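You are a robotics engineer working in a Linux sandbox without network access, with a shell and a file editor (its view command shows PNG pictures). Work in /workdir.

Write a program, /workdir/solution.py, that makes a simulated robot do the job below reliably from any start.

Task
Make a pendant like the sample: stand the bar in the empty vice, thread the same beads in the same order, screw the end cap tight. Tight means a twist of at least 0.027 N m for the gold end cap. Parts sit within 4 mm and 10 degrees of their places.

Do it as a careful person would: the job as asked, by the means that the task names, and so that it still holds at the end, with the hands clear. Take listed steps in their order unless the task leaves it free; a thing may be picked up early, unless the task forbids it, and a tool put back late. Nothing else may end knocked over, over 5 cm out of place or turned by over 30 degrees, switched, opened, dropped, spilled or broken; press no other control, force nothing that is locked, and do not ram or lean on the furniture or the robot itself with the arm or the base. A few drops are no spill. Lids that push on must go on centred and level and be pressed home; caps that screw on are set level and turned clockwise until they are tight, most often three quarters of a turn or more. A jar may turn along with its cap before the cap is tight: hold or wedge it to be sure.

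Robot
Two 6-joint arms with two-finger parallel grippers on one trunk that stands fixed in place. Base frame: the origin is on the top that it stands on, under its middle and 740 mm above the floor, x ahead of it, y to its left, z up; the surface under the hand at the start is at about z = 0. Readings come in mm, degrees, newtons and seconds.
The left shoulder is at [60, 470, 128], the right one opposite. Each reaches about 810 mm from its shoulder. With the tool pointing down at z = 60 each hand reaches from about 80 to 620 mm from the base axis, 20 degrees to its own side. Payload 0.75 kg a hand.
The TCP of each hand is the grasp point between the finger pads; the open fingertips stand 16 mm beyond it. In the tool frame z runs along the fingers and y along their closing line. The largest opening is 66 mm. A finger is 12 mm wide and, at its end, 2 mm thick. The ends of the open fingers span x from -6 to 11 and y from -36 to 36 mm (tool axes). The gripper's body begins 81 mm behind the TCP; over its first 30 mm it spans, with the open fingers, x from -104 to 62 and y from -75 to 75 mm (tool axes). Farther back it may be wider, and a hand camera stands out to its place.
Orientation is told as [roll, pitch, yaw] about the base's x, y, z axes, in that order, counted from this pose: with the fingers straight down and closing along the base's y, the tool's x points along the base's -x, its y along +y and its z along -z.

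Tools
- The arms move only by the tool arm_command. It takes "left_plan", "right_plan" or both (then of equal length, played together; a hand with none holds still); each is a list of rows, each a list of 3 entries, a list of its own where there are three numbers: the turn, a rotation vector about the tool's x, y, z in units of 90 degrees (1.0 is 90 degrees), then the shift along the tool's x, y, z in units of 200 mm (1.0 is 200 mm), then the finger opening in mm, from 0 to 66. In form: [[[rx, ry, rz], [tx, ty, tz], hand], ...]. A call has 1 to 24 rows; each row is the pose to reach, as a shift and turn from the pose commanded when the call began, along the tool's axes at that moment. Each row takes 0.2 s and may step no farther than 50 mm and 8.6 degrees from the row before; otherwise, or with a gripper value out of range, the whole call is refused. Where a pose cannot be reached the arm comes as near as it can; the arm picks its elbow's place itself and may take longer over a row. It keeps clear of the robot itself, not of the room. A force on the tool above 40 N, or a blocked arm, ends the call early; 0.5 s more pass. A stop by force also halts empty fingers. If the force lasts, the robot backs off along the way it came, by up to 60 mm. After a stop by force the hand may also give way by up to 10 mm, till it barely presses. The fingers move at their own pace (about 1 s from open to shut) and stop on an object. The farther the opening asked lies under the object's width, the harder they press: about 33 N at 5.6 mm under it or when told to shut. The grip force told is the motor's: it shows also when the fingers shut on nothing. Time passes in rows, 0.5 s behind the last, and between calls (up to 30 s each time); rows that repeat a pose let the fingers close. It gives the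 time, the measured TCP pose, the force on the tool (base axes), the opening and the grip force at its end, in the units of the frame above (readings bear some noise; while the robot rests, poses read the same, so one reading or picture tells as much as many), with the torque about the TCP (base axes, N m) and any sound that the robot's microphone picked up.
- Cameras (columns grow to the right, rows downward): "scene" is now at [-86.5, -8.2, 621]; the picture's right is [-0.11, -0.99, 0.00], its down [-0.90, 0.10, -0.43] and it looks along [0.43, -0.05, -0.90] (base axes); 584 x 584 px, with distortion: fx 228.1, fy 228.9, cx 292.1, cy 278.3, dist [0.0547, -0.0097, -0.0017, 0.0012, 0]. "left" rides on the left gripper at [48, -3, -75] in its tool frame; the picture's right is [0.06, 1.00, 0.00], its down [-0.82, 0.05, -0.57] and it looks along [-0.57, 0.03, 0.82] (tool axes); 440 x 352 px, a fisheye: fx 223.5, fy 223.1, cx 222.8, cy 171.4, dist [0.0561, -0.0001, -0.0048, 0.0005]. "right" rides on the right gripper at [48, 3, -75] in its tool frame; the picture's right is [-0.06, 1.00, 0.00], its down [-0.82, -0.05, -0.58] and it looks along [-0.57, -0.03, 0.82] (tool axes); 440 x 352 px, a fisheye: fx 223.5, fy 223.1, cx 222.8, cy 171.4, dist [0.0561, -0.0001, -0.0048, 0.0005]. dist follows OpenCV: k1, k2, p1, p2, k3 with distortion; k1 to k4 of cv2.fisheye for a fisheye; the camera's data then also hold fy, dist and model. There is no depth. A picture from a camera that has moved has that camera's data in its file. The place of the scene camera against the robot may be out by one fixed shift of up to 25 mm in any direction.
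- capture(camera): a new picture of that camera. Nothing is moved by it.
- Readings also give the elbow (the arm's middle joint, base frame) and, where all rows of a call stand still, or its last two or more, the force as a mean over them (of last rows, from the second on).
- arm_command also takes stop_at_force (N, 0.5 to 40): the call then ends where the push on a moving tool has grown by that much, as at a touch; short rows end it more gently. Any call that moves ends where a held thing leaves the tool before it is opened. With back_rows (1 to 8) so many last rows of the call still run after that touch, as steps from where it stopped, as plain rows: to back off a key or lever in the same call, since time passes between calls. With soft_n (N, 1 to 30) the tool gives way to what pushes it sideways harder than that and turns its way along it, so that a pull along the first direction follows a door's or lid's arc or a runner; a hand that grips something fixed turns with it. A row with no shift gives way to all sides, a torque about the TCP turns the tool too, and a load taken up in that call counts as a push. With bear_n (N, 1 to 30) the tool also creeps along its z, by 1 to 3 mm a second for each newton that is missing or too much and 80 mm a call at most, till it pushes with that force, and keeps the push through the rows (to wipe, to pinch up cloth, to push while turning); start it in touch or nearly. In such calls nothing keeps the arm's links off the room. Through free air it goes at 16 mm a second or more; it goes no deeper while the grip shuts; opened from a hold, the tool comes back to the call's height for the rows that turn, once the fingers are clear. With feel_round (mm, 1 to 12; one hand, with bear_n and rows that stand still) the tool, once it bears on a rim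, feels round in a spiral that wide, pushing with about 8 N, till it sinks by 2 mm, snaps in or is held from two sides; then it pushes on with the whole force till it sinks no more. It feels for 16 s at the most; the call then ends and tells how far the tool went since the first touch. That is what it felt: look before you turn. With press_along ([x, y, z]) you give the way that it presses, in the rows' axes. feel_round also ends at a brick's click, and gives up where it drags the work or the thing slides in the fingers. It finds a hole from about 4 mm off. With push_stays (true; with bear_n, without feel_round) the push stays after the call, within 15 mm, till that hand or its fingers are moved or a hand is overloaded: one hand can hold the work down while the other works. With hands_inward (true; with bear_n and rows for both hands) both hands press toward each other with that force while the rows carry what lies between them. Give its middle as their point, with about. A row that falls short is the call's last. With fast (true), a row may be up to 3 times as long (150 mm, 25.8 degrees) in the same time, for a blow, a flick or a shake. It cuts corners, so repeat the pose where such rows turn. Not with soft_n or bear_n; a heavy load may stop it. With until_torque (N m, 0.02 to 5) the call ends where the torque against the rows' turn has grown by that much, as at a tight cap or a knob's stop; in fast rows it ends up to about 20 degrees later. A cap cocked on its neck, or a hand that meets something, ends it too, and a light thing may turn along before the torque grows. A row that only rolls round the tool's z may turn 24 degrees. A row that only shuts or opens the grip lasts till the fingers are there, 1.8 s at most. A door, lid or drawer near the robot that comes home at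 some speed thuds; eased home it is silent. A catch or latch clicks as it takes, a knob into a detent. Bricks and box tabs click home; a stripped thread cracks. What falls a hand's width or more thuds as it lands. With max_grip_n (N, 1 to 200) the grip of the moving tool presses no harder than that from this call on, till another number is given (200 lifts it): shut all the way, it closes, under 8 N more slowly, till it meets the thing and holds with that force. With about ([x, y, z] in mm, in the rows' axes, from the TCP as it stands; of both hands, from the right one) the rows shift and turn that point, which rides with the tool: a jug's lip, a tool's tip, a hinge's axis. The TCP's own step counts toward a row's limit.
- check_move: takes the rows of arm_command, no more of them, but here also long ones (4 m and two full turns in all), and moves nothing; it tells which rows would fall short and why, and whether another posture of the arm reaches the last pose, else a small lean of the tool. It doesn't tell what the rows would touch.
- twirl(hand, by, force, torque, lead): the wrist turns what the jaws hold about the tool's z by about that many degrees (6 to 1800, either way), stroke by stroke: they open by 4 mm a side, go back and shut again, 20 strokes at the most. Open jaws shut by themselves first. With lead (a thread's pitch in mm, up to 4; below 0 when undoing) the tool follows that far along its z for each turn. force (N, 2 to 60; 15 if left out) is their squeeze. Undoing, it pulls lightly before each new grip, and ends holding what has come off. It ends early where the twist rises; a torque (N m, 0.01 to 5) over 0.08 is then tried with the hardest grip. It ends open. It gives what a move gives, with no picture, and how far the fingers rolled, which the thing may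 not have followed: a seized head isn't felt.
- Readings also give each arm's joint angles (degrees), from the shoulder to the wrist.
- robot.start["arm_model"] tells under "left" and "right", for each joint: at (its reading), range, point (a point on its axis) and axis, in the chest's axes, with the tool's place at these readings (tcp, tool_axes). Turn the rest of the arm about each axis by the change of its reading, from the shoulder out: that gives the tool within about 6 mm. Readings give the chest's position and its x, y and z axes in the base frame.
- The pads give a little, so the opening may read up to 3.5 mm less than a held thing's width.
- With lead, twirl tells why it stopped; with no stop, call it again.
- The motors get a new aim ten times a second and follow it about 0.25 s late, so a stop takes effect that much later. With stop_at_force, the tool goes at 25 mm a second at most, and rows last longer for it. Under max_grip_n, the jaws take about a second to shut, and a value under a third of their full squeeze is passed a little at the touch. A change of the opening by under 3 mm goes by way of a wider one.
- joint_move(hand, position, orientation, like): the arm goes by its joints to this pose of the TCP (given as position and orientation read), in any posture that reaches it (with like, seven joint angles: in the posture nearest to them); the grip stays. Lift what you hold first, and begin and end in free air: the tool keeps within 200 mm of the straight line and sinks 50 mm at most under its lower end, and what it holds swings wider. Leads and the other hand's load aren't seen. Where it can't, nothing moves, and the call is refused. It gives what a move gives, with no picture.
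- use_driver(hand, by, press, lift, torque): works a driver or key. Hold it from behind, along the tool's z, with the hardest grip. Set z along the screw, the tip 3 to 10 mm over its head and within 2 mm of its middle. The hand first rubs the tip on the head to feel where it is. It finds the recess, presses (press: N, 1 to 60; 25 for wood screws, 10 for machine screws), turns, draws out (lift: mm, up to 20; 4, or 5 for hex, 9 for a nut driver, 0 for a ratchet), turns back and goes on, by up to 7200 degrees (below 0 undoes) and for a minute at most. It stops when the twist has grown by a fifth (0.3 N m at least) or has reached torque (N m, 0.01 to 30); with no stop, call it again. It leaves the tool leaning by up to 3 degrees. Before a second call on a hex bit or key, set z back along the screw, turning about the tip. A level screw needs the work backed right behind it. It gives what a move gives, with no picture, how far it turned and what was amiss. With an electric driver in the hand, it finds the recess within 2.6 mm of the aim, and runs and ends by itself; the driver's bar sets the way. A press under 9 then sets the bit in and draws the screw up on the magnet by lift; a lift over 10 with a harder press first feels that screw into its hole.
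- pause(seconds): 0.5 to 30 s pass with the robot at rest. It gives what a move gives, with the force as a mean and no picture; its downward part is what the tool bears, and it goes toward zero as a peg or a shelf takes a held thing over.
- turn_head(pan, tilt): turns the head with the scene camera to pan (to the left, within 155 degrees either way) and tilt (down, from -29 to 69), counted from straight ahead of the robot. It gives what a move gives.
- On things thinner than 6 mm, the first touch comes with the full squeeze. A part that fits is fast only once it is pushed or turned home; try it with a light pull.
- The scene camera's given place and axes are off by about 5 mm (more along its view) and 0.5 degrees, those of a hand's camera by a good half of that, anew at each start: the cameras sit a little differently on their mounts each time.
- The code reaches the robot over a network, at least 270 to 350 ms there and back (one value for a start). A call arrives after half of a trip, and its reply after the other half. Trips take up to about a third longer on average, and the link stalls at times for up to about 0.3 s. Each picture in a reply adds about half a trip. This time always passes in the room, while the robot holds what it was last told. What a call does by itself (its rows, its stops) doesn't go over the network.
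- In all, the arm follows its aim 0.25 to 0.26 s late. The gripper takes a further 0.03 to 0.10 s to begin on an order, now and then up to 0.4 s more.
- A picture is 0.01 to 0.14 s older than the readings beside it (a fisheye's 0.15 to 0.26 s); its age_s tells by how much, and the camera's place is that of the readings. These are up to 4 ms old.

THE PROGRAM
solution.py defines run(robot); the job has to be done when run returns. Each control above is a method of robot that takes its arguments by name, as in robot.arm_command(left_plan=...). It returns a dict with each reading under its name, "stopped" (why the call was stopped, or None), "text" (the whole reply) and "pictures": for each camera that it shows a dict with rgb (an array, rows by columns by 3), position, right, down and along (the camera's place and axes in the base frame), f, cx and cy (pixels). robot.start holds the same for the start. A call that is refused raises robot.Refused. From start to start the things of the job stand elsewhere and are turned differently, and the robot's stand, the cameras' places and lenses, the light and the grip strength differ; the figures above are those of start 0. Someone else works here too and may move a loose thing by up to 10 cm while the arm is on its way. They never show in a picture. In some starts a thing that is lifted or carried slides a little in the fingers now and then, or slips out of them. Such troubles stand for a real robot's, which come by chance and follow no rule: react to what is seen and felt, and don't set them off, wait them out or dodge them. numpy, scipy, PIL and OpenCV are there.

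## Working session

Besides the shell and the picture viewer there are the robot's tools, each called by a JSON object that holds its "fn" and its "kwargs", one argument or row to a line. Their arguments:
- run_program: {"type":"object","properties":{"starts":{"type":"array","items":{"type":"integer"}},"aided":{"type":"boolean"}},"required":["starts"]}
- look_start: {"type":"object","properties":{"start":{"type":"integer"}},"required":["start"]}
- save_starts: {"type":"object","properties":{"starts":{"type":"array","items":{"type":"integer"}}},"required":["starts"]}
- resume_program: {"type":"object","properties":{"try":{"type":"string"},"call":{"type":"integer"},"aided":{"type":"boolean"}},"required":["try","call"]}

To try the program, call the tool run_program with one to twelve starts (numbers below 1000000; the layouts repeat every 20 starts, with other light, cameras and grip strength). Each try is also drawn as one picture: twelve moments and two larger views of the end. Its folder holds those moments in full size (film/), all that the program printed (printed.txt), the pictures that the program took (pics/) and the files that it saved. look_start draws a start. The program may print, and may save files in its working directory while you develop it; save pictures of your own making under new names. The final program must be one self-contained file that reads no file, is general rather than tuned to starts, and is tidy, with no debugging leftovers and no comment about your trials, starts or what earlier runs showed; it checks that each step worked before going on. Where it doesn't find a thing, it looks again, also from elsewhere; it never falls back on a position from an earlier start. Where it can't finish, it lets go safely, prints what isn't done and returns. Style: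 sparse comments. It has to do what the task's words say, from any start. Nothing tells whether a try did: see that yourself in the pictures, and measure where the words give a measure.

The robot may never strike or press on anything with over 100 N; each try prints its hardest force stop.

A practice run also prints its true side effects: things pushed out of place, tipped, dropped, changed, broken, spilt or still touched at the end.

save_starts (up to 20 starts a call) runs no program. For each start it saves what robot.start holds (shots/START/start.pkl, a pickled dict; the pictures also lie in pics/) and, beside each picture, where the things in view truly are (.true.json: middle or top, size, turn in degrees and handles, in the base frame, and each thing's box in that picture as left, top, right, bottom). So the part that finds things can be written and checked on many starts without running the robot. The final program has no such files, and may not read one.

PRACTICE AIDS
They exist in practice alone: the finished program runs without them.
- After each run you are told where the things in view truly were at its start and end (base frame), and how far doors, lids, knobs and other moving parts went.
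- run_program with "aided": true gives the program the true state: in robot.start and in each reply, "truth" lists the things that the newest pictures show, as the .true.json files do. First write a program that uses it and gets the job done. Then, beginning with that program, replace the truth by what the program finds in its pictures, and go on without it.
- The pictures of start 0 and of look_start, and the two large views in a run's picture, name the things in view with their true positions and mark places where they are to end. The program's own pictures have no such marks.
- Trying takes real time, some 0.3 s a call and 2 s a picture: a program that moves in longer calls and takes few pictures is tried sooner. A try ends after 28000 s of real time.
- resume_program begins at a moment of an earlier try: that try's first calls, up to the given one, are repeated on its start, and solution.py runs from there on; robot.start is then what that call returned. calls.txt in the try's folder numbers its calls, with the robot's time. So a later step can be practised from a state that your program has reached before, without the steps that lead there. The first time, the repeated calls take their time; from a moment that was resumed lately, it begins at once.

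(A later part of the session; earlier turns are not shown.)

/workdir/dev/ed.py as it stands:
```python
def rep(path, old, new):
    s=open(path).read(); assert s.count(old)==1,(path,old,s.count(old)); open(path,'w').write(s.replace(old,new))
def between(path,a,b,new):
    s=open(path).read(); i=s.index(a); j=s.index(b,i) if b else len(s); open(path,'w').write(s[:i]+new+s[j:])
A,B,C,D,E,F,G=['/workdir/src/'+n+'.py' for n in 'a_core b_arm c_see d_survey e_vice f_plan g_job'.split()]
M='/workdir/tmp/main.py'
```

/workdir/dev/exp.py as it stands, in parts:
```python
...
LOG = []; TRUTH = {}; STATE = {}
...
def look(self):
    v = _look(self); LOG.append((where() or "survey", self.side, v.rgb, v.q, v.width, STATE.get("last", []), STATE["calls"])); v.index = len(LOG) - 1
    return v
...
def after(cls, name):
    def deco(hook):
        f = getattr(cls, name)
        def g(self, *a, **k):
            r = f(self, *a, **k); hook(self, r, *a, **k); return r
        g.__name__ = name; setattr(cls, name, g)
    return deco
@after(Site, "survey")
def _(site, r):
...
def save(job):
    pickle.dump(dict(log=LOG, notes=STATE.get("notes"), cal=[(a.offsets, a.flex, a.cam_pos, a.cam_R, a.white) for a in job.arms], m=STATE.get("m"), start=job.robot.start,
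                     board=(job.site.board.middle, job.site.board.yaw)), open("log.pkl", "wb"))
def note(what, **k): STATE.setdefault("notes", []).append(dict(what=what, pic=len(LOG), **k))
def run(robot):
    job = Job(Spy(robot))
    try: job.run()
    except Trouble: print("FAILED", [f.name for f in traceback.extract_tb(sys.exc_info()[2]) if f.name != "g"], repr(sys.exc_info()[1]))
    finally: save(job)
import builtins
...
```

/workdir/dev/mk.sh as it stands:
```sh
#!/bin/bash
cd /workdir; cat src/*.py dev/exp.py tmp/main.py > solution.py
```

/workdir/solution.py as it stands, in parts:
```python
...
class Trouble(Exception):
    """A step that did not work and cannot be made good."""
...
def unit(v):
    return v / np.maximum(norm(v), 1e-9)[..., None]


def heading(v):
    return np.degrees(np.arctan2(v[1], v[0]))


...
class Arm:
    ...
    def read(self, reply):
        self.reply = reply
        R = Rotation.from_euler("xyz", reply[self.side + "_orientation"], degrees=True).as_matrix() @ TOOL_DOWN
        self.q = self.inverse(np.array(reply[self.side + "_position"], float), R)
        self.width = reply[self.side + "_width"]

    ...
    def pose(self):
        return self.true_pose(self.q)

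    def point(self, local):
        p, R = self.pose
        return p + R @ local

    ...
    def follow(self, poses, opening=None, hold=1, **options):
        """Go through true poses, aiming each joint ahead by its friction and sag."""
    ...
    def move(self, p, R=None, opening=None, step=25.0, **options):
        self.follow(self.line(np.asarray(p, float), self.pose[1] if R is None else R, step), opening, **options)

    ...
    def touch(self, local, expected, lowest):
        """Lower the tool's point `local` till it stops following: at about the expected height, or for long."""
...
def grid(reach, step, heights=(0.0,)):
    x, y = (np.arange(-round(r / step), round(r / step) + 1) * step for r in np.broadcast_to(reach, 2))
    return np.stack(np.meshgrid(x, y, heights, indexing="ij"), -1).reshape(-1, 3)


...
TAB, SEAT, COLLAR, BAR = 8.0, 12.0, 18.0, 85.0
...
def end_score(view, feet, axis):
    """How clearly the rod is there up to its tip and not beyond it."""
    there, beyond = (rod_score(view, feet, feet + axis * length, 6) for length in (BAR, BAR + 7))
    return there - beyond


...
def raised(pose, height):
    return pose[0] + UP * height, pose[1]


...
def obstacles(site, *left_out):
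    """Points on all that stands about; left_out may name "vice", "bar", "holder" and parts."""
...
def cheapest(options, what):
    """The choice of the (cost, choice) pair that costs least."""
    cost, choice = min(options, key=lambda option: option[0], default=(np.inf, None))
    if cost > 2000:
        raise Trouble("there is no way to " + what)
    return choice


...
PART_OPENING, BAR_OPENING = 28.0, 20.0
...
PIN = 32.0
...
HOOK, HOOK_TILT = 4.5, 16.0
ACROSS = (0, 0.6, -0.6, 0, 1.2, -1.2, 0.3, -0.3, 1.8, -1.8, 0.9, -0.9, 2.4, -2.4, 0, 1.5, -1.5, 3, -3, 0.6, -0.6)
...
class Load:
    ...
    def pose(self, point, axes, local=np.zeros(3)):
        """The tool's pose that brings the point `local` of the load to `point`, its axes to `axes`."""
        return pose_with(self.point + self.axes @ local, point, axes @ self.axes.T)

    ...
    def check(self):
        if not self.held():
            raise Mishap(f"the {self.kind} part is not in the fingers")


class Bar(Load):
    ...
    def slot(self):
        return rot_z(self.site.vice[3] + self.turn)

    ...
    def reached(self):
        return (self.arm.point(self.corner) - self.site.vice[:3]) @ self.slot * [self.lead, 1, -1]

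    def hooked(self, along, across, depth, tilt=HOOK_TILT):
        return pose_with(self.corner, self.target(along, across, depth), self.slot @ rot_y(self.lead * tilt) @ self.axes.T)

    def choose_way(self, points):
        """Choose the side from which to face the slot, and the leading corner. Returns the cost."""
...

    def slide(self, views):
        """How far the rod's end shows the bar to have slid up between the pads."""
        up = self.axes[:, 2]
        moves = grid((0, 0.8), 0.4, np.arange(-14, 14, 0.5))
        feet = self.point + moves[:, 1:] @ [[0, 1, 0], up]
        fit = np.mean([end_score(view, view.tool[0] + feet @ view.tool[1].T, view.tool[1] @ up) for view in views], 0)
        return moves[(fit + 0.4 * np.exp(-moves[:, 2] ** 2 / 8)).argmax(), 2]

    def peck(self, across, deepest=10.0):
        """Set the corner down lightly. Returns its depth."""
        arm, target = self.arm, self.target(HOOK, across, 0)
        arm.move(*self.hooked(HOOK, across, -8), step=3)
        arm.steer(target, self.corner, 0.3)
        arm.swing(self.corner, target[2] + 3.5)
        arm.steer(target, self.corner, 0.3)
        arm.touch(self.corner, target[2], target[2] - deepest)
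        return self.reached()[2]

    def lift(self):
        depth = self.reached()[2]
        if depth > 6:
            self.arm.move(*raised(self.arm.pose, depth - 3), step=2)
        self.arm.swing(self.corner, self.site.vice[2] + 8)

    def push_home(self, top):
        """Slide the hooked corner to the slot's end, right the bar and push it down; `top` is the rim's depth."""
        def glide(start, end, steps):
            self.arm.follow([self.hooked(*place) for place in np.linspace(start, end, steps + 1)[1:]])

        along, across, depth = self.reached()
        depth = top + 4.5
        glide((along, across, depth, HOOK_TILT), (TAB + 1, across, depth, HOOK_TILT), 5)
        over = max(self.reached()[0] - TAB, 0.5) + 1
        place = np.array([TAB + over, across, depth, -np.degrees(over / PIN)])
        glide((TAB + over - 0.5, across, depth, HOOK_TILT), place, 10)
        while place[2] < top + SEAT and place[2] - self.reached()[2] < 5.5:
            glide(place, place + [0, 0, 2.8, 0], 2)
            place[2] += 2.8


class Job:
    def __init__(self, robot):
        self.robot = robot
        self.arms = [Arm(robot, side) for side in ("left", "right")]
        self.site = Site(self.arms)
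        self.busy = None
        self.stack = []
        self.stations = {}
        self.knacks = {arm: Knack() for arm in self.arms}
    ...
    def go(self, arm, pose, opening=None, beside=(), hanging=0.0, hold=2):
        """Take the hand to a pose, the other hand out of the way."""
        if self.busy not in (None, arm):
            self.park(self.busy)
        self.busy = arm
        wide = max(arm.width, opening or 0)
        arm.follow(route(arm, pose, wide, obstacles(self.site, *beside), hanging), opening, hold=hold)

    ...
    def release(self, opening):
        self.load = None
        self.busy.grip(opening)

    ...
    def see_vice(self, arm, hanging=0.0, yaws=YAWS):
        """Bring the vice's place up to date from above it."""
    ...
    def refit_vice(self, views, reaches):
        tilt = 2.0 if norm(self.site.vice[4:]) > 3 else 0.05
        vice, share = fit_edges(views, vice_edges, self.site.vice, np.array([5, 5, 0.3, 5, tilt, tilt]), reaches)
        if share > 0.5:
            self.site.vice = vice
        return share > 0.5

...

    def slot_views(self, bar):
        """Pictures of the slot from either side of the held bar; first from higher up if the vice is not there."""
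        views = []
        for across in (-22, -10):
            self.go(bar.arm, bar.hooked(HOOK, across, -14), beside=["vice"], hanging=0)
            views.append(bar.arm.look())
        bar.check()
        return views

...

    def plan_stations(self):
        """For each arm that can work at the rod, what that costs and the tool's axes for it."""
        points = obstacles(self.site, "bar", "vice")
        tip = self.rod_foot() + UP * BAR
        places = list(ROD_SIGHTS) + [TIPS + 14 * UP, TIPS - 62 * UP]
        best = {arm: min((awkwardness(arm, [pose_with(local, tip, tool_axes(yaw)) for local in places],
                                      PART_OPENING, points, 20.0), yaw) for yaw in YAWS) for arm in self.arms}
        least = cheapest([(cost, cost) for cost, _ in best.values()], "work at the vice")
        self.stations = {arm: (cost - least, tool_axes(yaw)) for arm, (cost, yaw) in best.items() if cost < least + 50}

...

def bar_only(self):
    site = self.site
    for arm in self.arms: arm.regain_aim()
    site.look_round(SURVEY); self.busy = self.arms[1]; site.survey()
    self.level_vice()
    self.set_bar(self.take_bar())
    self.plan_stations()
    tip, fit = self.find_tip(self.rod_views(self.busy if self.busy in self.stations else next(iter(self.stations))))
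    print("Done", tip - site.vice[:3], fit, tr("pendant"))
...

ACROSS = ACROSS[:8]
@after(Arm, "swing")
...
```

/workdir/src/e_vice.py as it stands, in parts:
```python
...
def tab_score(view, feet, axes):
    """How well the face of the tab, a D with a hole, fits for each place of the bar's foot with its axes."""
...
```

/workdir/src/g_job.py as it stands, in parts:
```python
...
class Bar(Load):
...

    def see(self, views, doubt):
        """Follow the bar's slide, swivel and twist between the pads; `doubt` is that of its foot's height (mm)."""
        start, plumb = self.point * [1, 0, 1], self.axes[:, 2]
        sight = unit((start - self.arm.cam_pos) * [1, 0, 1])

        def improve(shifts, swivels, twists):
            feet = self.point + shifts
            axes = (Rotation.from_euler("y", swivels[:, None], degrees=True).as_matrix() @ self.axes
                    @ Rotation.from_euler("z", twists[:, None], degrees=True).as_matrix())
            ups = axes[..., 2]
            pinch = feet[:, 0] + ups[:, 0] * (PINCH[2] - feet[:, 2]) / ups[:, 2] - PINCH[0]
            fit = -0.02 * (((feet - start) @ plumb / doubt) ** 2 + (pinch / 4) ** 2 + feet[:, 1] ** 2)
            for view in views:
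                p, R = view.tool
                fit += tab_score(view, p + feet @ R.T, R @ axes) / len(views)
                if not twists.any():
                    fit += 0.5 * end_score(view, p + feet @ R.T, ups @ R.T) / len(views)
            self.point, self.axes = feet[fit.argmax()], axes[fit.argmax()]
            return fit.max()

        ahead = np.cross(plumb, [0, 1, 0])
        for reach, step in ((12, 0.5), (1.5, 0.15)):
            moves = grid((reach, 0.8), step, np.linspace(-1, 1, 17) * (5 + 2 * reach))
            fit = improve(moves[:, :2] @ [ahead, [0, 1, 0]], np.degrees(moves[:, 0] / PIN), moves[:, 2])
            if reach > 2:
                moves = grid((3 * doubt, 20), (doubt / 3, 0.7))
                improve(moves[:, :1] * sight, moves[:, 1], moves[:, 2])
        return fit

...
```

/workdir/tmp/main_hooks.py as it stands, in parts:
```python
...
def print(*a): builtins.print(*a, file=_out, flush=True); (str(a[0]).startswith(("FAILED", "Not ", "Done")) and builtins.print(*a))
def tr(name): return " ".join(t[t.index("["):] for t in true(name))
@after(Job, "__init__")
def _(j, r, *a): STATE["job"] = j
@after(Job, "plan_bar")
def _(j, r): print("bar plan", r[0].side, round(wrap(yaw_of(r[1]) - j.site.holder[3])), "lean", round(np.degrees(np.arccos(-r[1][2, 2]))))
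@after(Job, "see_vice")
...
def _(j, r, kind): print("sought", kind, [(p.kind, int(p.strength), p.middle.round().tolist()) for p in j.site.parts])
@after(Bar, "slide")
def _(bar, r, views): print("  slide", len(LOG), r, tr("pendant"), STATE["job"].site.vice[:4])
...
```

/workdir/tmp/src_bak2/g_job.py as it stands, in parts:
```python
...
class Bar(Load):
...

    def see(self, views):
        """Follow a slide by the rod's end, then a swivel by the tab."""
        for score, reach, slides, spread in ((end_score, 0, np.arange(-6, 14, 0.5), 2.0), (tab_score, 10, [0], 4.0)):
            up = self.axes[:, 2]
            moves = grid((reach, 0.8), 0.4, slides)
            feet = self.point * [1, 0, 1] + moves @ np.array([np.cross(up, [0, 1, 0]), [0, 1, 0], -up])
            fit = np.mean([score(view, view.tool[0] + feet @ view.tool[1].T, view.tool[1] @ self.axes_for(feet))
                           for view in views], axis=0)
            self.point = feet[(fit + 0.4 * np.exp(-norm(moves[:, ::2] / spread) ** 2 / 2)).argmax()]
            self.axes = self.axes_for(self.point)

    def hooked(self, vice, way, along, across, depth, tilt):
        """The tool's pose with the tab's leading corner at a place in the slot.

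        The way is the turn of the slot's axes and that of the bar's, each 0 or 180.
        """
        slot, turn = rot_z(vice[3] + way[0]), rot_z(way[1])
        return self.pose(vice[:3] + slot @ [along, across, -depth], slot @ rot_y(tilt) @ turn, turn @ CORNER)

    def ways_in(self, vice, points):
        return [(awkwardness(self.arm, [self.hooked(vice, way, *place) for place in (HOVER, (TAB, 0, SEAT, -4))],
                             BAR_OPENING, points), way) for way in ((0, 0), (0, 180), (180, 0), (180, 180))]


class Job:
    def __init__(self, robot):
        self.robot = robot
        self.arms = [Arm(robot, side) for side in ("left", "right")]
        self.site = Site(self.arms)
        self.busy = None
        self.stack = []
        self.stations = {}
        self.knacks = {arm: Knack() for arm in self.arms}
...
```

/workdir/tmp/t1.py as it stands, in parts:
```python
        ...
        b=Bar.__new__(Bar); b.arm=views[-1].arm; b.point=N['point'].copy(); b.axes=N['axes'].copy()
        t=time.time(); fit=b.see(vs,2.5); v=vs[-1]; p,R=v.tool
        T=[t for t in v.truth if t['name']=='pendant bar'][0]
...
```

View /workdir/tmp/m.png

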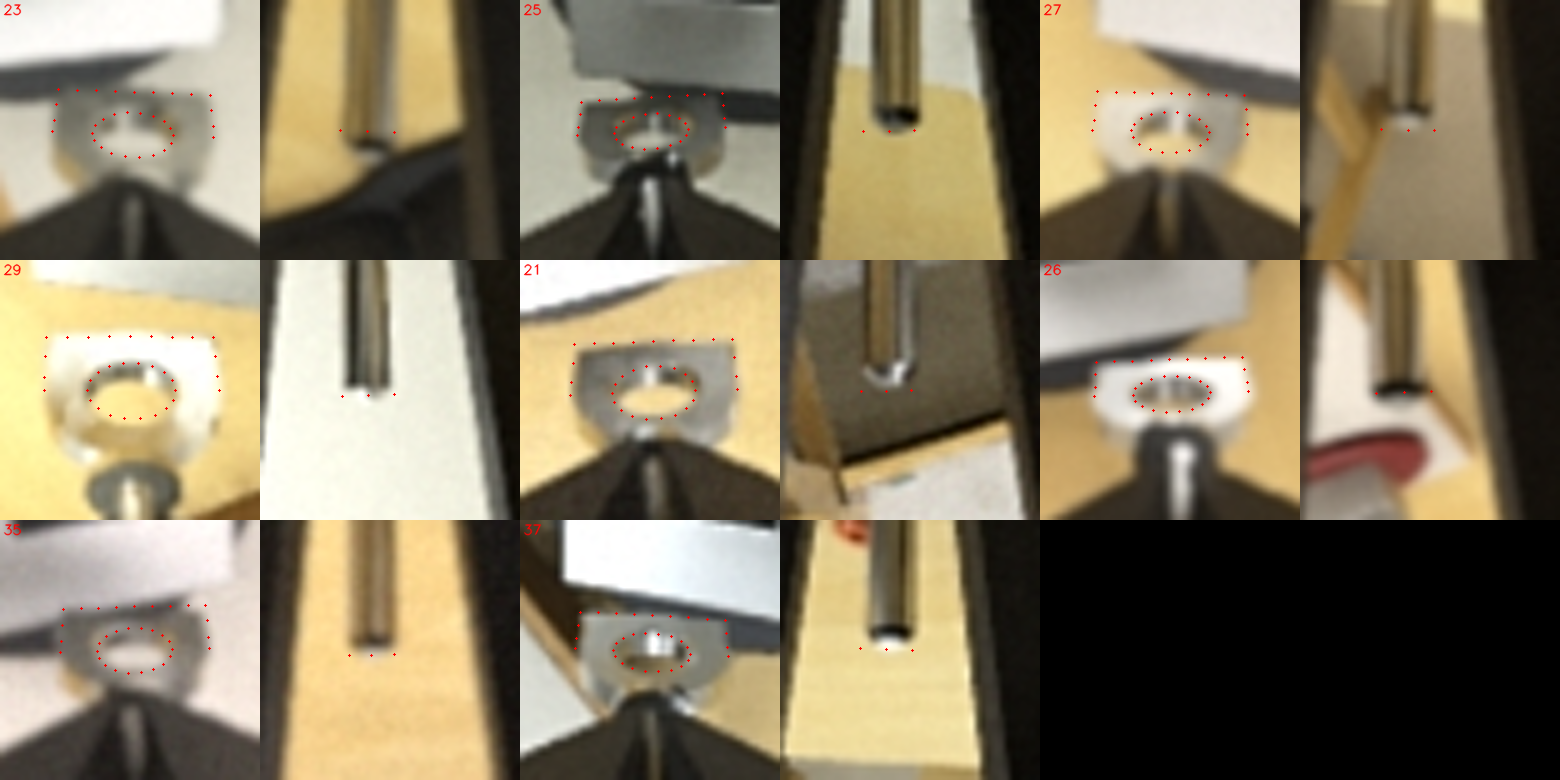

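```bash
cd /workdir && cat > tmp/e1.py <<'EOF'
exec(open('dev/ed.py').read())
between(G,'    def see(self, views, doubt)','    def slide(self','''    def see(self, views):
        """Follow the bar's shift, swivel and twist between the pads. How far it sticks out is left to the touch."""
        def improve(shifts, swivels, twists):
            feet = self.point + shifts
            axes = (Rotation.from_euler("y", swivels[:, None], degrees=True).as_matrix() @ self.axes
                    @ Rotation.from_euler("z", twists[:, None], degrees=True).as_matrix())
            ups = axes[..., 2]
            pinch = feet[:, 0] + ups[:, 0] * (PINCH[2] - feet[:, 2]) / ups[:, 2] - PINCH[0]
            fit = -0.02 * ((pinch / 3) ** 2 + feet[:, 1] ** 2)
            for view in views:
                p, R = view.tool
                if twists.any():
                    fit += tab_score(view, p + feet @ R.T, R @ axes) / len(views)
                else:
                    fit += end_score(view, p + feet @ R.T, ups @ R.T) / len(views)
            self.point, self.axes = feet[fit.argmax()], axes[fit.argmax()]
            return fit.max()

        level = np.array([np.cross(self.axes[:, 2], [0, 1, 0]), [0, 1, 0]])
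        for reach, step in ((12, 0.45), (1.5, 0.15)):
            moves = grid((reach, 0.8), step, np.linspace(-1, 1, 17) * (5 + 2 * reach))
            fit = improve(moves[:, :2] @ level, np.degrees(moves[:, 0] / PIN), moves[:, 2])
            moves = grid((0, 2 * reach), 0.5)
            improve(0 * moves, moves[:, 1], moves[:, 2])
        return fit

    def settle(self):
        """The corner rests on the vice: shift the bar along the line of sight till that is so."""
        sight = unit((self.point - self.arm.cam_pos) * [1, 0, 1])
        self.point = self.point + sight * self.reached()[2] / (self.arm.pose[1][2] @ sight)

''')
rep(G,"    def peck(self, across, deepest=10.0):","    def peck(self, across, deepest):")
between(G,'    def push_home(self, top):','class Job:','''    def push_home(self):
        """Slide the hooked corner to the slot's end, right the bar and push it down. True if it is seated."""
        def glide(start, end, steps):
            self.arm.follow([self.hooked(*place) for place in np.linspace(start, end, steps + 1)[1:]])

        along, across, depth = *self.reached()[:2], 5.0
        glide((along, across, depth, HOOK_TILT), (TAB + 1, across, depth, HOOK_TILT), 5)
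        over = np.clip(self.reached()[0] - TAB, 0, 1.5) + 1
        place = np.array([TAB + over, across, depth, -1])
        glide((TAB + over - 0.5, across, depth, HOOK_TILT), place, 10)
        while place[2] < SEAT + 1 and place[2] - self.reached()[2] < 5.5:
            glide(place, place + [0, 0, 2.8, 0], 2)
            place[2] += 2.8
        return self.reached()[2] - max(0, self.slide(self.arm.look())) > SEAT - 4


''')
between(G,'    def slot_views(self, bar):','    def plan_stations','''    def sight_slot(self, bar):
        """Bring the vice and the held bar up to date from just before the slot. False if the vice is gone."""
        views = []
        for across in (-25, -13):
            self.go(bar.arm, bar.hooked(HOOK, across, -14), beside=["vice"])
            views.append(bar.arm.look())
        bar.check()
        bar.see(views)
        return self.refit_vice(views, (4, 2, 1.2))

    def set_bar(self, bar):
        """Feel for the slot with a corner of the tab, and let go once the bar is down in it."""
        site, arm, tries = self.site, bar.arm, list(ACROSS)
        found = felt = False
        for _ in range(len(ACROSS)):
            if not found:
                self.see_vice(arm, hanging=25)
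                bar.check()
                cheapest([(bar.choose_way(obstacles(site, "bar", "vice")), None)], "set the bar in the vice")
                self.go(arm, bar.hooked(HOOK, -25, -20), hanging=25, hold=0)
            found = self.sight_slot(bar)
            if not found:
                felt = False
                continue
            depth = bar.peck(tries.pop(0), 3.0) if felt else bar.peck(-7.5, 8.0)
            if not felt or depth < 1.8:
                bar.settle()
                felt = True
            elif bar.push_home():
                self.release(BAR_OPENING)
                site.bar_in_vice = True
                arm.move(*raised(arm.pose, 80), step=8)
                return
            else:
                felt = False
            bar.lift()
        raise Trouble("the bar does not go into the vice")

''')
s=open('dev/exp.py').read()
s=s.replace("r = f(self, *a, **k); hook(self, r, *a, **k); return r","""r = f(self, *a, **k)
            try: hook(self, r, *a, **k)
            except Exception as e: print("hook error", name, repr(e))
            return r""")
s=s.replace("""    finally: save(job)""","""    except Exception: print("FAILED crash", [(f.name, f.lineno) for f in traceback.extract_tb(sys.exc_info()[2]) if f.name != "g"][-3:], repr(sys.exc_info()[1]))
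    finally: save(job)""")
open('dev/exp.py','w').write(s)
s=open('tmp/main_hooks.py').read()
s=s[:s.index('@after(Bar, "slide")')]+'''@after(Bar, "see")
def _(bar, r, views):
    W = views[-1].tool[1] @ bar.axes; j = STATE["job"]
    print("  seen", len(LOG), bar.point, "swivel", round(np.degrees(np.arctan2(-bar.axes[0, 2], -bar.axes[2, 2]))), "twist", round(np.degrees(np.arcsin(bar.axes[1, 1]))), round(r, 1), "yaw", round(heading(W[:, 0])), tr("pendant"), j.site.vice[:4].round(1))
    note("bar", point=bar.point.copy(), axes=bar.axes.copy())
@after(Bar, "slide")
def _(bar, r, view): print("  slide", r, tr("pendant"))
@after(Bar, "peck")
def _(bar, r, across, deep): print("  peck", STATE["calls"], across, bar.reached().round(1), " ".join(STATE["sw"][-7:])); STATE["sw"] = []
@after(Arm, "follow")
def _(arm, r, *a, **k):
    if any(f.name == "push_home" for f in traceback.extract_stack()): print("    push", STATE["job"].load.reached().round(1))
@after(Arm, "swing")
def _(arm, r, local, z):
    STATE.setdefault("sw", []).append(f'{z - STATE["job"].site.vice[2]:.1f}>{arm.point(local)[2] - STATE["job"].site.vice[2]:.1f}')
'''
open('tmp/main_hooks.py','w').write(s)
m=open(M).read(); m=m[m.index('def bar_only'):m.index('ACROSS = ACROSS[:8]')]
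open('tmp/bar_only.py','w').write(m)
open(M,'w').write(s+m)
EOF
python3 tmp/e1.py; sh dev/mk.sh; sed -i 's/b.see(vs,2.5)/b.see(vs)/' tmp/t1.py; python3 tmp/t1.py | cut -c1-130 | awk 'NR%3==1'; python3 -m pyflakes solution.py 2>&1 | head
```

```text
23 [ 8.05  0.   39.89] [ 6.87  0.15 40.1 ] [-0.6  0.  -0.4] 1.28 err [ 0.7  1.6 -0.7] 0 -1 0.7
25 [ 7.57  0.   40.56] [ 6.09 -0.15 40.82] [-3.7  0.   0. ] 1.19 err [ 2.1  2.1 -0.3] 0 0 0.3
27 [ 7.61  0.   39.38] [ 5.99  0.45 39.66] [ 0.5 -0.   2. ] 1.22 err [ 1.1 -0.7 -2. ] -1 0 0.3
29 [17.83  0.   34.4 ] [18.88  0.3  33.83] [-6.8 -0.2 -4.6] 1.33 err [ 1.8 -0.1 -1.8] 0 1 0.3
21 [10.24  0.   38.56] [ 8.12 -0.6  39.31] [ 1.5  0.  -2. ] 1.68 err [-4.9  0.7  1.9] -2 0 0.5
26 [ 7.91  0.   39.83] [ 7.91  0.6  39.83] [-5.5 -0.  -1. ] 1.82 err [ 1.3 -0.5 -1. ] -1 0 0.4
35 [ 8.58  0.   40.36] [ 6.36  0.45 40.75] [ 2.   0.  -1.6] 1.32 err [1.8 0.1 0.4] 2 0 0.4
37 [ 7.91  0.   40.54] [ 8.35 -0.15 40.46] [ 1.3 -0.   2. ] 1.34 err [-0.2  0.4 -0.6] 2 0 0.4
python3.13: No module named pyflakes
```

{"fn": "run_program", "kwargs": {
  "starts": [23,25,27,29,21,26,35,37],
  "aided": true
}}

```text
start 23: the program ran to its end; ended at 217 s after 102 calls; force stops 0; side effects: none; picture: runs/030_start23/film.png
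truly, at the start (base frame, mm): bead vice middle [174.0, 138.0, 24.0], turned 159.0 degrees; pendant bar middle [269.0, 183.0, 57.0], turned 180.0 degrees; silver spacer bead middle [189.0, 34.0, 16.0], turned -152.0 degrees; teal drum bead middle [199.0, -79.0, 18.0], turned -141.0 degrees; purple drum bead middle [293.0, 110.0, 18.0], turned 83.0 degrees; orange drum bead middle [272.0, -125.0, 6.0], turned -6.0 degrees; blue drum bead middle [439.0, -38.0, 6.0], turned 114.0 degrees; silver spacer bead middle [404.0, -9.0, 4.0], turned -177.0 degrees; gold end cap middle [261.0, 124.0, 18.0], turned 104.0 degrees; pink drum bead middle [229.0, -50.0, 18.0], turned 90.0 degrees; green drum bead middle [181.0, -6.0, 18.0], turned 90.0 degrees; beading board middle [229.0, 110.0, 13.0], turned 90.0 degrees; sample pendant middle [190.0, 245.0, 64.0], turned 90.0 degrees
truly, at the end (base frame, mm): bead vice middle [174.0, 138.0, 24.0], turned 159.0 degrees; pendant bar middle [174.0, 138.0, 66.0], turned 160.0 degrees; silver spacer bead middle [189.0, 34.0, 16.0], turned -152.0 degrees; teal drum bead middle [199.0, -79.0, 18.0], turned -141.0 degrees; purple drum bead middle [293.0, 110.0, 18.0], turned 83.0 degrees; orange drum bead middle [272.0, -125.0, 6.0], turned -6.0 degrees; gold end cap middle [261.0, 124.0, 18.0], turned 104.0 degrees; beading board middle [229.0, 110.0, 13.0], turned 90.0 degrees; green drum bead middle [181.0, -6.0, 18.0], turned 90.0 degrees; sample pendant middle [190.0, 245.0, 64.0], turned 90.0 degrees; pink drum bead middle [229.0, -50.0, 18.0], turned 90.0 degrees
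Done [ 0.9  0.4 73.5] 0.5697215487069281 [175 135  66] y160 t0

start 25: the program ran to its end; ended at 328 s after 188 calls; force stops 0; side effects: none; picture: runs/030_start25/film.png
truly, at the start (base frame, mm): bead vice middle [170.0, -50.0, 24.0], turned 1.0 degrees; pendant bar middle [219.0, 83.0, 57.0], turned 180.0 degrees; silver spacer bead middle [15.0, -138.0, 4.0], turned -62.0 degrees; teal drum bead middle [139.0, 270.0, 6.0], turned -138.0 degrees; purple drum bead middle [363.0, -63.0, 6.0], turned 116.0 degrees; orange drum bead middle [344.0, 119.0, 6.0], turned 45.0 degrees; blue drum bead middle [244.0, 174.0, 18.0], turned 115.0 degrees; silver spacer bead middle [295.0, 17.0, 4.0], turned 38.0 degrees; gold end cap middle [169.0, -120.0, 18.0], turned 110.0 degrees; beading board middle [179.0, 10.0, 13.0], turned 90.0 degrees; pink drum bead middle [179.0, -150.0, 18.0], turned 90.0 degrees; sample pendant middle [140.0, 145.0, 64.0], turned 90.0 degrees; green drum bead middle [131.0, -106.0, 18.0], turned 90.0 degrees
truly, at the end (base frame, mm): bead vice middle [170.0, -50.0, 24.0], turned 1.0 degrees; pendant bar middle [170.0, -50.0, 66.0], turned -179.0 degrees; silver spacer bead middle [15.0, -138.0, 4.0], turned -62.0 degrees; teal drum bead middle [139.0, 270.0, 6.0], turned -138.0 degrees; purple drum bead middle [363.0, -63.0, 6.0], turned 116.0 degrees; orange drum bead middle [344.0, 119.0, 6.0], turned 45.0 degrees; blue drum bead middle [244.0, 174.0, 18.0], turned 115.0 degrees; silver spacer bead middle [295.0, 17.0, 4.0], turned 38.0 degrees; gold end cap middle [169.0, -120.0, 18.0], turned 110.0 degrees; beading board middle [179.0, 10.0, 13.0], turned 90.0 degrees; green drum bead middle [131.0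, -106.0, 18.0], turned 90.0 degrees; pink drum bead middle [179.0, -150.0, 18.0], turned 90.0 degrees; sample pendant middle [140.0, 145.0, 64.0], turned 90.0 degrees
Done [-0.8 -0.1 73. ] 0.8734143315698096 [170 -49  66] y-179 t0

start 27: the program ran to its end; ended at 237 s after 112 calls; force stops 0; side effects: none; picture: runs/030_start27/film.png
truly, at the start (base frame, mm): bead vice middle [279.0, 274.0, 18.0], turned 68.0 degrees; pendant bar middle [256.0, 131.0, 57.0], turned -180.0 degrees; silver spacer bead middle [282.0, -173.0, 4.0], turned 133.0 degrees; teal drum bead middle [359.0, 146.0, 6.0], turned -115.0 degrees; purple drum bead middle [235.0, 163.0, 18.0], turned 22.0 degrees; orange drum bead middle [439.0, -82.0, 6.0], turned 111.0 degrees; blue drum bead middle [65.0, -71.0, 6.0], turned 37.0 degrees; silver spacer bead middle [326.0, 8.0, 4.0], turned 140.0 degrees; gold end cap middle [285.0, -91.0, 18.0], turned -70.0 degrees; pink drum bead middle [218.0, -102.0, 18.0], turned 90.0 degrees; green drum bead middle [169.0, -59.0, 18.0], turned 90.0 degrees; beading board middle [217.0, 58.0, 13.0], turned 90.0 degrees; sample pendant middle [177.0, 193.0, 64.0], turned 90.0 degrees
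truly, at the end (base frame, mm): bead vice middle [280.0, 282.0, 12.0], turned 68.0 degrees; pendant bar middle [280.0, 282.0, 54.0], turned -112.0 degrees; silver spacer bead middle [282.0, -173.0, 4.0], turned 133.0 degrees; teal drum bead middle [359.0, 146.0, 6.0], turned -115.0 degrees; purple drum bead middle [235.0, 163.0, 18.0], turned 22.0 degrees; orange drum bead middle [439.0, -82.0, 6.0], turned 111.0 degrees; blue drum bead middle [65.0, -71.0, 6.0], turned 37.0 degrees; gold end cap middle [285.0, -91.0, 18.0], turned -70.0 degrees; sample pendant middle [177.0, 193.0, 64.0], turned 90.0 degrees; beading board middle [217.0, 58.0, 13.0], turned 90.0 degrees; green drum bead middle [169.0, -59.0, 18.0], turned 90.0 degrees; pink drum bead middle [218.0, -102.0, 18.0], turned 90.0 degrees
Done [-0.5  0.  72.5] 0.6497302811280277 [283 278  54] y-112 t0

start 29: the program ran to its end; ended at 248 s after 128 calls; force stops 0; side effects: none; picture: runs/030_start29/film.png
truly, at the start (base frame, mm): bead vice middle [147.0, -136.0, 12.0], turned 137.0 degrees; pendant bar middle [219.0, 183.0, 57.0], turned 180.0 degrees; silver spacer bead middle [297.0, 31.0, 4.0], turned 20.0 degrees; teal drum bead middle [119.0, 146.0, 18.0], turned 158.0 degrees; purple drum bead middle [333.0, 120.0, 6.0], turned -136.0 degrees; orange drum bead middle [250.0, 175.0, 18.0], turned -63.0 degrees; blue drum bead middle [222.0, -30.0, 18.0], turned -85.0 degrees; silver spacer bead middle [290.0, 210.0, 4.0], turned -142.0 degrees; gold end cap middle [187.0, 70.0, 18.0], turned -139.0 degrees; beading board middle [179.0, 110.0, 13.0], turned 90.0 degrees; pink drum bead middle [179.0, -50.0, 18.0], turned 90.0 degrees; green drum bead middle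 [131.0, -6.0, 18.0], turned 90.0 degrees; sample pendant middle [140.0, 245.0, 64.0], turned 90.0 degrees
truly, at the end (base frame, mm): bead vice middle [146.0, -136.0, 12.0], turned 138.0 degrees; pendant bar middle [146.0, -136.0, 54.0], turned 138.0 degrees; teal drum bead middle [119.0, 146.0, 18.0], turned 158.0 degrees; purple drum bead middle [333.0, 120.0, 6.0], turned -136.0 degrees; orange drum bead middle [250.0, 175.0, 18.0], turned -63.0 degrees; blue drum bead middle [222.0, -30.0, 18.0], turned -85.0 degrees; silver spacer bead middle [290.0, 210.0, 4.0], turned -142.0 degrees; gold end cap middle [187.0, 70.0, 18.0], turned -139.0 degrees; pink drum bead middle [179.0, -50.0, 18.0], turned 90.0 degrees; green drum bead middle [131.0, -6.0, 18.0], turned 90.0 degrees; beading board middle [179.0, 110.0, 13.0], turned 90.0 degrees; sample pendant middle [140.0, 245.0, 64.0], turned 90.0 degrees
Done [-0.2  0.1 73. ] 0.7457917155718389 [ 138 -137   54] y138 t0

start 21: the program ran to its end; ended at 237 s after 110 calls; force stops 0; side effects: none; picture: runs/030_start21/film.png
truly, at the start (base frame, mm): bead vice middle [183.0, -182.0, 12.0], turned -89.0 degrees; pendant bar middle [269.0, 133.0, 57.0], turned -180.0 degrees; silver spacer bead middle [159.0, 44.0, 16.0], turned 0.0 degrees; teal drum bead middle [350.0, 42.0, 6.0], turned -32.0 degrees; purple drum bead middle [154.0, 1.0, 18.0], turned 143.0 degrees; orange drum bead middle [324.0, -22.0, 6.0], turned -175.0 degrees; blue drum bead middle [440.0, -97.0, 6.0], turned -151.0 degrees; silver spacer bead middle [89.0, -53.0, 4.0], turned 83.0 degrees; gold end cap middle [302.0, -98.0, 18.0], turned 74.0 degrees; beading board middle [229.0, 60.0, 13.0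], turned 90.0 degrees; pink drum bead middle [229.0, -100.0, 18.0], turned 90.0 degrees; green drum bead middle [181.0, -56.0, 18.0], turned 90.0 degrees; sample pendant middle [190.0, 195.0, 64.0], turned 90.0 degrees
truly, at the end (base frame, mm): bead vice middle [183.0, -182.0, 12.0], turned -88.0 degrees; pendant bar middle [183.0, -182.0, 54.0], turned 92.0 degrees; teal drum bead middle [350.0, 42.0, 6.0], turned -32.0 degrees; purple drum bead middle [154.0, 1.0, 18.0], turned 143.0 degrees; orange drum bead middle [324.0, -22.0, 6.0], turned -175.0 degrees; silver spacer bead middle [89.0, -53.0, 4.0], turned 83.0 degrees; gold end cap middle [302.0, -98.0, 18.0], turned 74.0 degrees; pink drum bead middle [229.0, -100.0, 18.0], turned 90.0 degrees; green drum bead middle [181.0, -56.0, 18.0], turned 90.0 degrees; beading board middle [229.0, 60.0, 13.0], turned 90.0 degrees; sample pendant middle [190.0, 195.0, 64.0], turned 90.0 degrees
Done [-0.1 -0.6 72.5] 1.058046751921429 [ 178 -183   54] y92 t0

start 26: the program ran to its end; ended at 305 s after 158 calls; force stops 0; side effects: none; picture: runs/030_start26/film.png
truly, at the start (base frame, mm): bead vice middle [102.0, -219.0, 12.0], turned 165.0 degrees; pendant bar middle [269.0, 33.0, 57.0], turned 180.0 degrees; silver spacer bead middle [274.0, -150.0, 16.0], turned 77.0 degrees; teal drum bead middle [426.0, -69.0, 6.0], turned -13.0 degrees; purple drum bead middle [291.0, -45.0, 18.0], turned 88.0 degrees; orange drum bead middle [107.0, -157.0, 6.0], turned 147.0 degrees; blue drum bead middle [221.0, 187.0, 6.0], turned 18.0 degrees; silver spacer bead middle [85.0, -108.0, 4.0], turned -85.0 degrees; gold end cap middle [307.0, -97.0, 18.0], turned 73.0 degrees;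 sample pendant middle [190.0, 95.0, 64.0], turned 90.0 degrees; beading board middle [229.0, -40.0, 13.0], turned 90.0 degrees; green drum bead middle [181.0, -156.0, 18.0], turned 90.0 degrees; pink drum bead middle [229.0, -200.0, 18.0], turned 90.0 degrees
truly, at the end (base frame, mm): bead vice middle [104.0, -220.0, 12.0], turned 165.0 degrees; pendant bar middle [105.0, -219.0, 54.0], turned 166.0 degrees; silver spacer bead middle [274.0, -150.0, 16.0], turned 77.0 degrees; teal drum bead middle [426.0, -69.0, 6.0], turned -13.0 degrees; purple drum bead middle [291.0, -45.0, 18.0], turned 88.0 degrees; orange drum bead middle [107.0, -157.0, 6.0], turned 147.0 degrees; blue drum bead middle [221.0, 187.0, 6.0], turned 18.0 degrees; silver spacer bead middle [85.0, -108.0, 4.0], turned -85.0 degrees; green drum bead middle [181.0, -156.0, 18.0], turned 90.0 degrees; pink drum bead middle [229.0, -200.0, 18.0], turned 90.0 degrees; beading board middle [229.0, -40.0, 13.0], turned 90.0 degrees; sample pendant middle [190.0, 95.0, 64.0], turned 90.0 degrees
Done [ 0.5  0.2 73. ] 0.34314873650392863 [ 110 -220   54] y166 t0

start 35: the program ran to its end; ended at 286 s after 148 calls; force stops 0; side effects: none; picture: runs/030_start35/film.png
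truly, at the start (base frame, mm): bead vice middle [309.0, 72.0, 24.0], turned 136.0 degrees; pendant bar middle [240.0, -43.0, 57.0], turned 1.0 degrees; silver spacer bead middle [148.0, 30.0, 4.0], turned -20.0 degrees; teal drum bead middle [309.0, 196.0, 18.0], turned 137.0 degrees; purple drum bead middle [171.0, 112.0, 6.0], turned -125.0 degrees; orange drum bead middle [262.0, -83.0, 18.0], turned -68.0 degrees; blue drum bead middle [240.0, -155.0, 18.0], turned 39.0 degrees; silver spacer bead middle [162.0, 233.0, 4.0], turned 83.0 degrees; gold end cap middle [152.0, -62.0, 6.0], turned -150.0 degrees; sample pendant middle [320.0, -103.0, 64.0], turned -89.0 degrees; green drum bead middle [324.0, 148.0, 18.0], turned -89.0 degrees; pink drum bead middle [275.0, 191.0, 18.0], turned -89.0 degrees; beading board middle [278.0, 31.0, 13.0], turned -89.0 degrees
truly, at the end (base frame, mm): bead vice middle [309.0, 72.0, 24.0], turned 136.0 degrees; pendant bar middle [308.0, 70.0, 66.0], turned -44.0 degrees; silver spacer bead middle [148.0, 30.0, 4.0], turned -20.0 degrees; teal drum bead middle [309.0, 196.0, 18.0], turned 137.0 degrees; purple drum bead middle [171.0, 112.0, 6.0], turned -125.0 degrees; orange drum bead middle [262.0, -83.0, 18.0], turned -68.0 degrees; blue drum bead middle [240.0, -155.0, 18.0], turned 39.0 degrees; silver spacer bead middle [162.0, 233.0, 4.0], turned 83.0 degrees; gold end cap middle [152.0, -62.0, 6.0], turned -150.0 degrees; beading board middle [278.0, 31.0, 13.0], turned -89.0 degrees; green drum bead middle [324.0, 148.0, 18.0], turned -89.0 degrees; sample pendant middle [320.0, -103.0, 64.0], turned -89.0 degrees; pink drum bead middle [275.0, 191.0, 18.0], turned -89.0 degrees
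Done [-3.  -2.4 74. ] 0.8877040704469217 [313  68  66] y-44 t3

start 37: the program ran to its end; ended at 220 s after 109 calls; force stops 0; side effects: none; picture: runs/030_start37/film.png
truly, at the start (base frame, mm): bead vice middle [236.0, 197.0, 12.0], turned -129.0 degrees; pendant bar middle [249.0, 44.0, 57.0], turned -179.0 degrees; silver spacer bead middle [349.0, -144.0, 4.0], turned 89.0 degrees; teal drum bead middle [344.0, -85.0, 6.0], turned -114.0 degrees; purple drum bead middle [154.0, 26.0, 18.0], turned 42.0 degrees; orange drum bead middle [393.0, 56.0, 6.0], turned 92.0 degrees; silver spacer bead middle [224.0, 109.0, 16.0], turned -92.0 degrees; gold end cap middle [143.0, -178.0, 18.0], turned -51.0 degrees; beading board middle [210.0, -30.0, 13.0], turned 91.0 degrees; pink drum bead middle [213.0, -190.0, 18.0], turned 91.0 degrees; green drum bead middle [164.0, -147.0, 18.0], turned 91.0 degrees; sample pendant middle [169.0, 104.0, 64.0], turned 91.0 degrees
truly, at the end (base frame, mm): bead vice middle [235.0, 198.0, 12.0], turned -129.0 degrees; pendant bar middle [236.0, 198.0, 54.0], turned -130.0 degrees; teal drum bead middle [344.0, -85.0, 6.0], turned -114.0 degrees; purple drum bead middle [154.0, 26.0, 18.0], turned 42.0 degrees; orange drum bead middle [393.0, 56.0, 6.0], turned 92.0 degrees; blue drum bead middle [473.0, 56.0, 6.0], turned -127.0 degrees; silver spacer bead middle [224.0, 109.0, 16.0], turned -92.0 degrees; gold end cap middle [143.0, -178.0, 18.0], turned -51.0 degrees; sample pendant middle [169.0, 104.0, 64.0], turned 91.0 degrees; beading board middle [210.0, -30.0, 13.0], turned 91.0 degrees; pink drum bead middle [213.0, -190.0, 18.0], turned 91.0 degrees; green drum bead middle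 [164.0, -147.0, 18.0], turned 91.0 degrees
Done [ 0.1  0.2 73.5] 0.8425307569583268 [230 195  54] y-130 t0
```

```bash
cd /workdir; for s in 23 25 27 29 21 26 35 37; do echo == $s; grep -v "^parts\|^stations\|^vice\|^Done\|grip\|  rod" runs/030_start$s/out.txt | cut -c1-150 | sed 's/  */ /g' | awk '/push/{printf "%s",$0; p=1; next} {if(p)print ""; p=0; print}' | head -22; done
```

```text
== 23
bar plan left 90 lean 10
 seen 20 [ 7.16 0.3 39.32] swivel 10 twist -3 1.8 yaw -19 [161 124 93] y162 t16 [174.5 133.4 36.1 158.6]
 peck 65 -7.5 [ 3. -8.8 -1.1] 3.5>2.5 1.1>1.2 -0.1>1.1 -1.3>1.1 -2.5>1.1
 seen 22 [ 7.14 0.15 40.48] swivel 14 twist -2 1.3 yaw -22 [162 126 93] y158 t17 [175.3 132.7 35.9 158.9]
 peck 86 0 [ 5.5 -0.5 3.3] 8.0>8.7 3.5>3.1 1.6>0.7 -0.5>0.7 -1.7>-3.0 -4.2>-3.3
 push [ 8.1 -0.5 4. ] push [9.3 0. 5.1] push [9.2 0.1 8.7] push [ 9.2 -0.1 11.3] push [ 9.5 0. 12.7]
 slide 0.0 [176 135 65] y161 t1
== 25
bar plan right 90 lean 10
 seen 20 [ 4.86 -0.3 42.95] swivel 7 twist 4 1.4 yaw 176 [160 -37 89] y177 t16 [168.6 -50.2 34.7 0.3]
 peck 69 -7.5 [ 4.6 -9.2 -0.6] 3.5>5.5 4.0>3.2 2.0>1.5 0.3>1.3 -0.9>0.6 -2.1>0.6
 seen 22 [ 3.14 -0.3 43.78] swivel 6 twist 13 0.9 yaw 172 [160 -38 91] y-178 t16 [169.1 -51. 34.4 1.4]
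 peck 87 0 [ 4.3 -1.4 -0. ] 8.0>6.2 3.5>3.4 2.4>0.7 -0.5>0.2 -1.7>0.0 -2.9>0.0
 seen 24 [ 4.62 -0.6 43.64] swivel 7 twist 5 0.9 yaw -171 [160 -40 91] y-170 t16 [169.1 -50.7 34.1 1.3]
 peck 110 0.6 [ 4.5 -0.7 -0.1] 8.0>6.5 3.5>3.2 2.4>1.7 0.5>0.4 -0.8>0.3 -2.0>0.3 -3.2>0.1
 seen 26 [ 4.57 -0.15 43.76] swivel 8 twist 4 1.0 yaw -177 [158 -38 91] y-178 t16 [169.2 -50.7 33.9 1. ]
 peck 127 -0.6 [ 4.6 -1.4 0.1] 8.0>6.3 3.5>3.9 2.7>0.9 -0.3>1.0 -1.5>0.4 -2.7>-0.1
 seen 28 [-0.75 -0.45 44.4 ] swivel 4 twist 5 0.6 yaw -179 [159 -39 90] y-180 t16 [169.2 -50.7 33.7 1.4]
 peck 150 0 [ 5.1 -0.3 -0.2] 8.0>6.3 3.5>3.0 2.3>1.1 -0.1>0.3 -1.3>0.4 -2.5>0.2
 seen 30 [ 4.39 -0.6 44.27] swivel 8 twist 5 1.2 yaw -179 [160 -41 91] y-179 t16 [169.2 -50.7 33.6 1.3]
 peck 172 1.2 [ 4.2 -0.8 3. ] 2.5>3.6 1.3>1.5 0.1>0.5 -1.1>0.4 -2.3>-2.5 -3.7>-2.9 -4.9>-3.0
 push [ 7.2 -0.9 3.9] push [ 8.9 -1.5 3.9] push [ 8.6 -1.5 7.9] push [ 8.9 -1.4 10.3] push [ 8.8 -1.3 12.2]
 slide 0.0 [170 -50 66] y-179 t2
== 27
bar plan left -90 lean 10
 seen 21 [ 7.01 0.6 39.95] swivel 6 twist -1 1.3 yaw 67 [301 281 82] y-112 t16 [282.6 278.2 23.9 67.4]
 peck 79 -7.5 [ 3.9 -7.9 0.6] 3.5>2.6 1.2>1.8 0.0>-0.0 -1.2>-0.1 -2.4>-0.6 -3.6>-0.6
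 seen 23 [ 8.12 0.6 39.25] swivel 12 twist -5 0.9 yaw 72 [303 280 81] y-107 t17 [283. 278.1 24. 67.2]
 peck 96 0 [ 5. -0.8 3.5] 3.5>2.8 1.5>1.1 -0.1>-1.6 -2.8>-2.6 -4.0>-2.8 -5.2>-2.9 -6.4>-3.5
 push [ 7.6 -1.1 3.8] push [ 9.6 -0.6 5. ] push [ 9. -0.9 8.4] push [ 9. -0.8 10.8] push [ 9.2 -0.9 12.6]
 slide 1.5 [284 277 53] y-112 t3
== 29
bar plan right -90 lean 28
 seen 20 [16.59 0.6 35.3 ] swivel 20 twist -1 1.7 yaw 138 [ 140 -123 81] y137 t17 [ 139.3 -136.1 24.1 136.7]
 peck 65 -7.5 [ 6. -8.8 -0.7] 3.5>3.8 2.3>1.6 0.4>0.9 -0.8>0.8 -2.0>0.7
 seen 22 [16.63 0.15 36.03] swivel 27 twist -1 1.5 yaw 137 [ 144 -118 81] y138 t17 [ 139.7 -135.4 24.3 136.7]
 peck 88 0 [ 5.7 -1.6 -0.1] 3.5>3.4 2.3>2.5 1.1>2.0 -0.1>0.2 -1.3>0.1 -2.5>-0.1 -3.7>0.1
 seen 24 [15.92 0.45 36.55] swivel 23 twist -2 1.6 yaw 138 [ 141 -123 79] y139 t17 [ 139.4 -135.7 24.3 137.2]
 peck 112 0.6 [ 4.2 -0.6 3.8] 8.0>7.2 3.5>3.2 2.8>2.4 1.2>-0.0 -1.2>-1.4 -2.6>-2.7 -3.9>-3.8
 push [ 6.5 -0.7 4.4] push [ 8.4 -0.5 4.2] push [ 8.3 -0.2 8.2] push [ 8.5 0. 11.1] push [ 9. -0.4 12.3]
 slide 0.0 [ 139 -136 53] y138 t2
== 21
bar plan right 90 lean 20
 seen 20 [12.12 -0.45 38.35] swivel 24 twist 2 1.7 yaw 89 [ 191 -192 80] y90 t16 [ 178.2 -182.9 23.4 90.9]
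 peck 69 -7.5 [ 2.3 -7.4 0.3] 3.5>3.3 1.6>0.9 -0.3>0.7 -1.5>0.9 -2.7>-0.3
 seen 22 [10.47 -0.3 38.73] swivel 20 twist -5 1.7 yaw 98 [ 187 -191 81] y100 t18 [ 179.1 -181.7 23.3 91.3]
 peck 94 0 [ 4.5 -0.1 3.1] 3.5>3.7 3.0>2.1 0.9>0.2 -1.0>-1.4 -2.6>-2.7 -3.9>-2.8 -5.1>-3.1
 push [ 7.6 -0.5 3.3] push [ 9. -0.1 5.4] push [ 8.5 -0.2 6.6] push [ 8.8 -0.4 11. ] push [ 9.1 -0.4 12.5]
 slide 0.5 [ 176 -182 54] y92 t4
== 26
bar plan right 90 lean 10
 seen 20 [10.06 0.9 38.63] swivel 12 twist -1 1.6 yaw 167 [ 118 -211 79] y165 t16 [ 107.6 -220.1 22.6 -14. ]
 peck 69 -7.5 [ 3.5 -10.2 -2. ] 3.5>4.1 2.7>2.5 1.3>2.2 0.1>2.1 -1.1>2.0
 seen 22 [ 8.27 0.9 41.09] swivel -6 twist 1 0.7 yaw 164 [ 118 -212 81] y164 t17 [ 107.1 -220.4 22.6 -13.8]
 peck 94 0 [3.5 1.5 3.1] 3.5>4.5 3.0>3.6 1.8>2.0 0.6>0.3 -0.9>-0.2 -2.1>-0.4 -3.3>-3.1
 push [5.2 0.9 3.6] push [7.6 1. 4.3] push [7.7 0.8 5.1] push [ 7.9 -0.3 6.2] push [ 7.9 -0.3 6.9]
 slide -0.5 [ 109 -210 58] y166 t15
 seen 25 [ 8.41 0.9 41.1 ] swivel 9 twist 0 1.9 yaw 167 [ 122 -201 80] y166 t20 [ 107. -220.1 22.5 -13.7]
 peck 125 -7.5 [ 4.3 -8.3 0.9] 8.0>8.0 3.5>3.8 2.7>1.7 0.5>-0.6 -1.8>-0.7 -3.0>-0.8 -4.2>-0.9
 seen 27 [ 8.78 0.75 40.05] swivel 7 twist 4 1.7 yaw 163 [ 120 -210 80] y162 t16 [ 108.5 -219.1 22.6 -13.5]
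 peck 142 0.6 [4.1 1.7 3.1] 3.5>4.2 3.4>3.1 1.9>1.7 0.5>0.1 -1.1>-0.4 -2.3>-2.2 -3.5>-3.1
 push [6.4 1.9 3.7] push [8.6 1.8 3.9] push [8.6 1.8 8.4] push [ 8.5 1.8 11.8] push [ 8.7 1.6 12.4]
 slide 0.0 [ 109 -221 53] y166 t1
== 35
bar plan right 90 lean 10
 seen 20 [ 3.64 0.45 40.66] swivel 7 twist -5 1.3 yaw 140 [332 75 87] y-41 t16 [313.7 68.9 35.1 135.2]
 peck 73 -7.5 [ 4.6 -9.4 0.4] 3.5>4.6 3.6>-0.0 -1.2>-0.2 -2.4>-0.3 -3.6>-0.4
 seen 22 [ 4.7 0.6 40.11] swivel 7 twist -8 1.0 yaw 139 [332 73 86] y-46 t18 [313.4 69. 34.7 135.4]
 peck 86 0 [ 4.7 1.2 -0.4] 8.0>1.2 3.5>0.9 -0.8>0.5 -2.0>0.5 -3.2>0.3 -4.4>0.4
 seen 24 [ 4.69 0.45 40.52] swivel 8 twist -4 1.0 yaw 130 [332 74 86] y-50 t19 [313.5 69.1 34.4 135.4]
 peck 110 0.6 [ 3.7 0.6 -0.5] 3.5>3.8 2.7>3.9 1.5>3.1 0.3>0.9 -0.9>0.6 -2.1>0.5 -3.3>0.5
 seen 26 [ 4.62 0.45 41.09] swivel 8 twist -3 1.2 yaw 134 [331 74 85] y-45 t18 [313.7 69.3 33.8 135.3]
 peck 130 -0.6 [ 4.7 -0.4 3. ] 8.0>1.1 3.5>1.7 0.4>-0.6 -1.8>-2.1 -3.3>-2.3 -4.5>-2.3 -5.7>-3.0
 push [ 4.9 -0.8 3.6] push [ 8. -0.1 3.9] push [7.4 0.1 8.7] push [6.9 0.1 9.5] push [ 7.2 0.3 10. ]
 slide 1.5 [316 72 68] y-44 t5
== 37
bar plan left -90 lean 10
 seen 20 [ 8.33 -0.15 39.91] swivel 10 twist 1 1.2 yaw 48 [247 193 79] y-131 t16 [230.6 194.6 23.3 50. ]
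 peck 68 -7.5 [ 3.6 -10.7 -0.9] 3.5>3.1 1.6>1.2 -0.0>1.1 -1.2>1.1 -2.4>0.9
 seen 22 [ 8.42 0. 40.86] swivel 12 twist -6 1.0 yaw 57 [247 192 81] y-125 t17 [230.6 194.3 23.2 50.1]
 peck 93 0 [3.9 0.6 3.2] 3.5>2.5 2.2>3.3 1.0>2.3 -0.2>-0.1 -1.4>-1.1 -2.6>-2.2 -3.8>-3.2
 push [7.3 0.3 3.7] push [9.3 0.9 5.3] push [8.6 0.1 7.8] push [ 9. 0.8 11.5] push [ 9.3 0.8 12.7]
 slide 2.0 [229 195 53] y-130 t1
```

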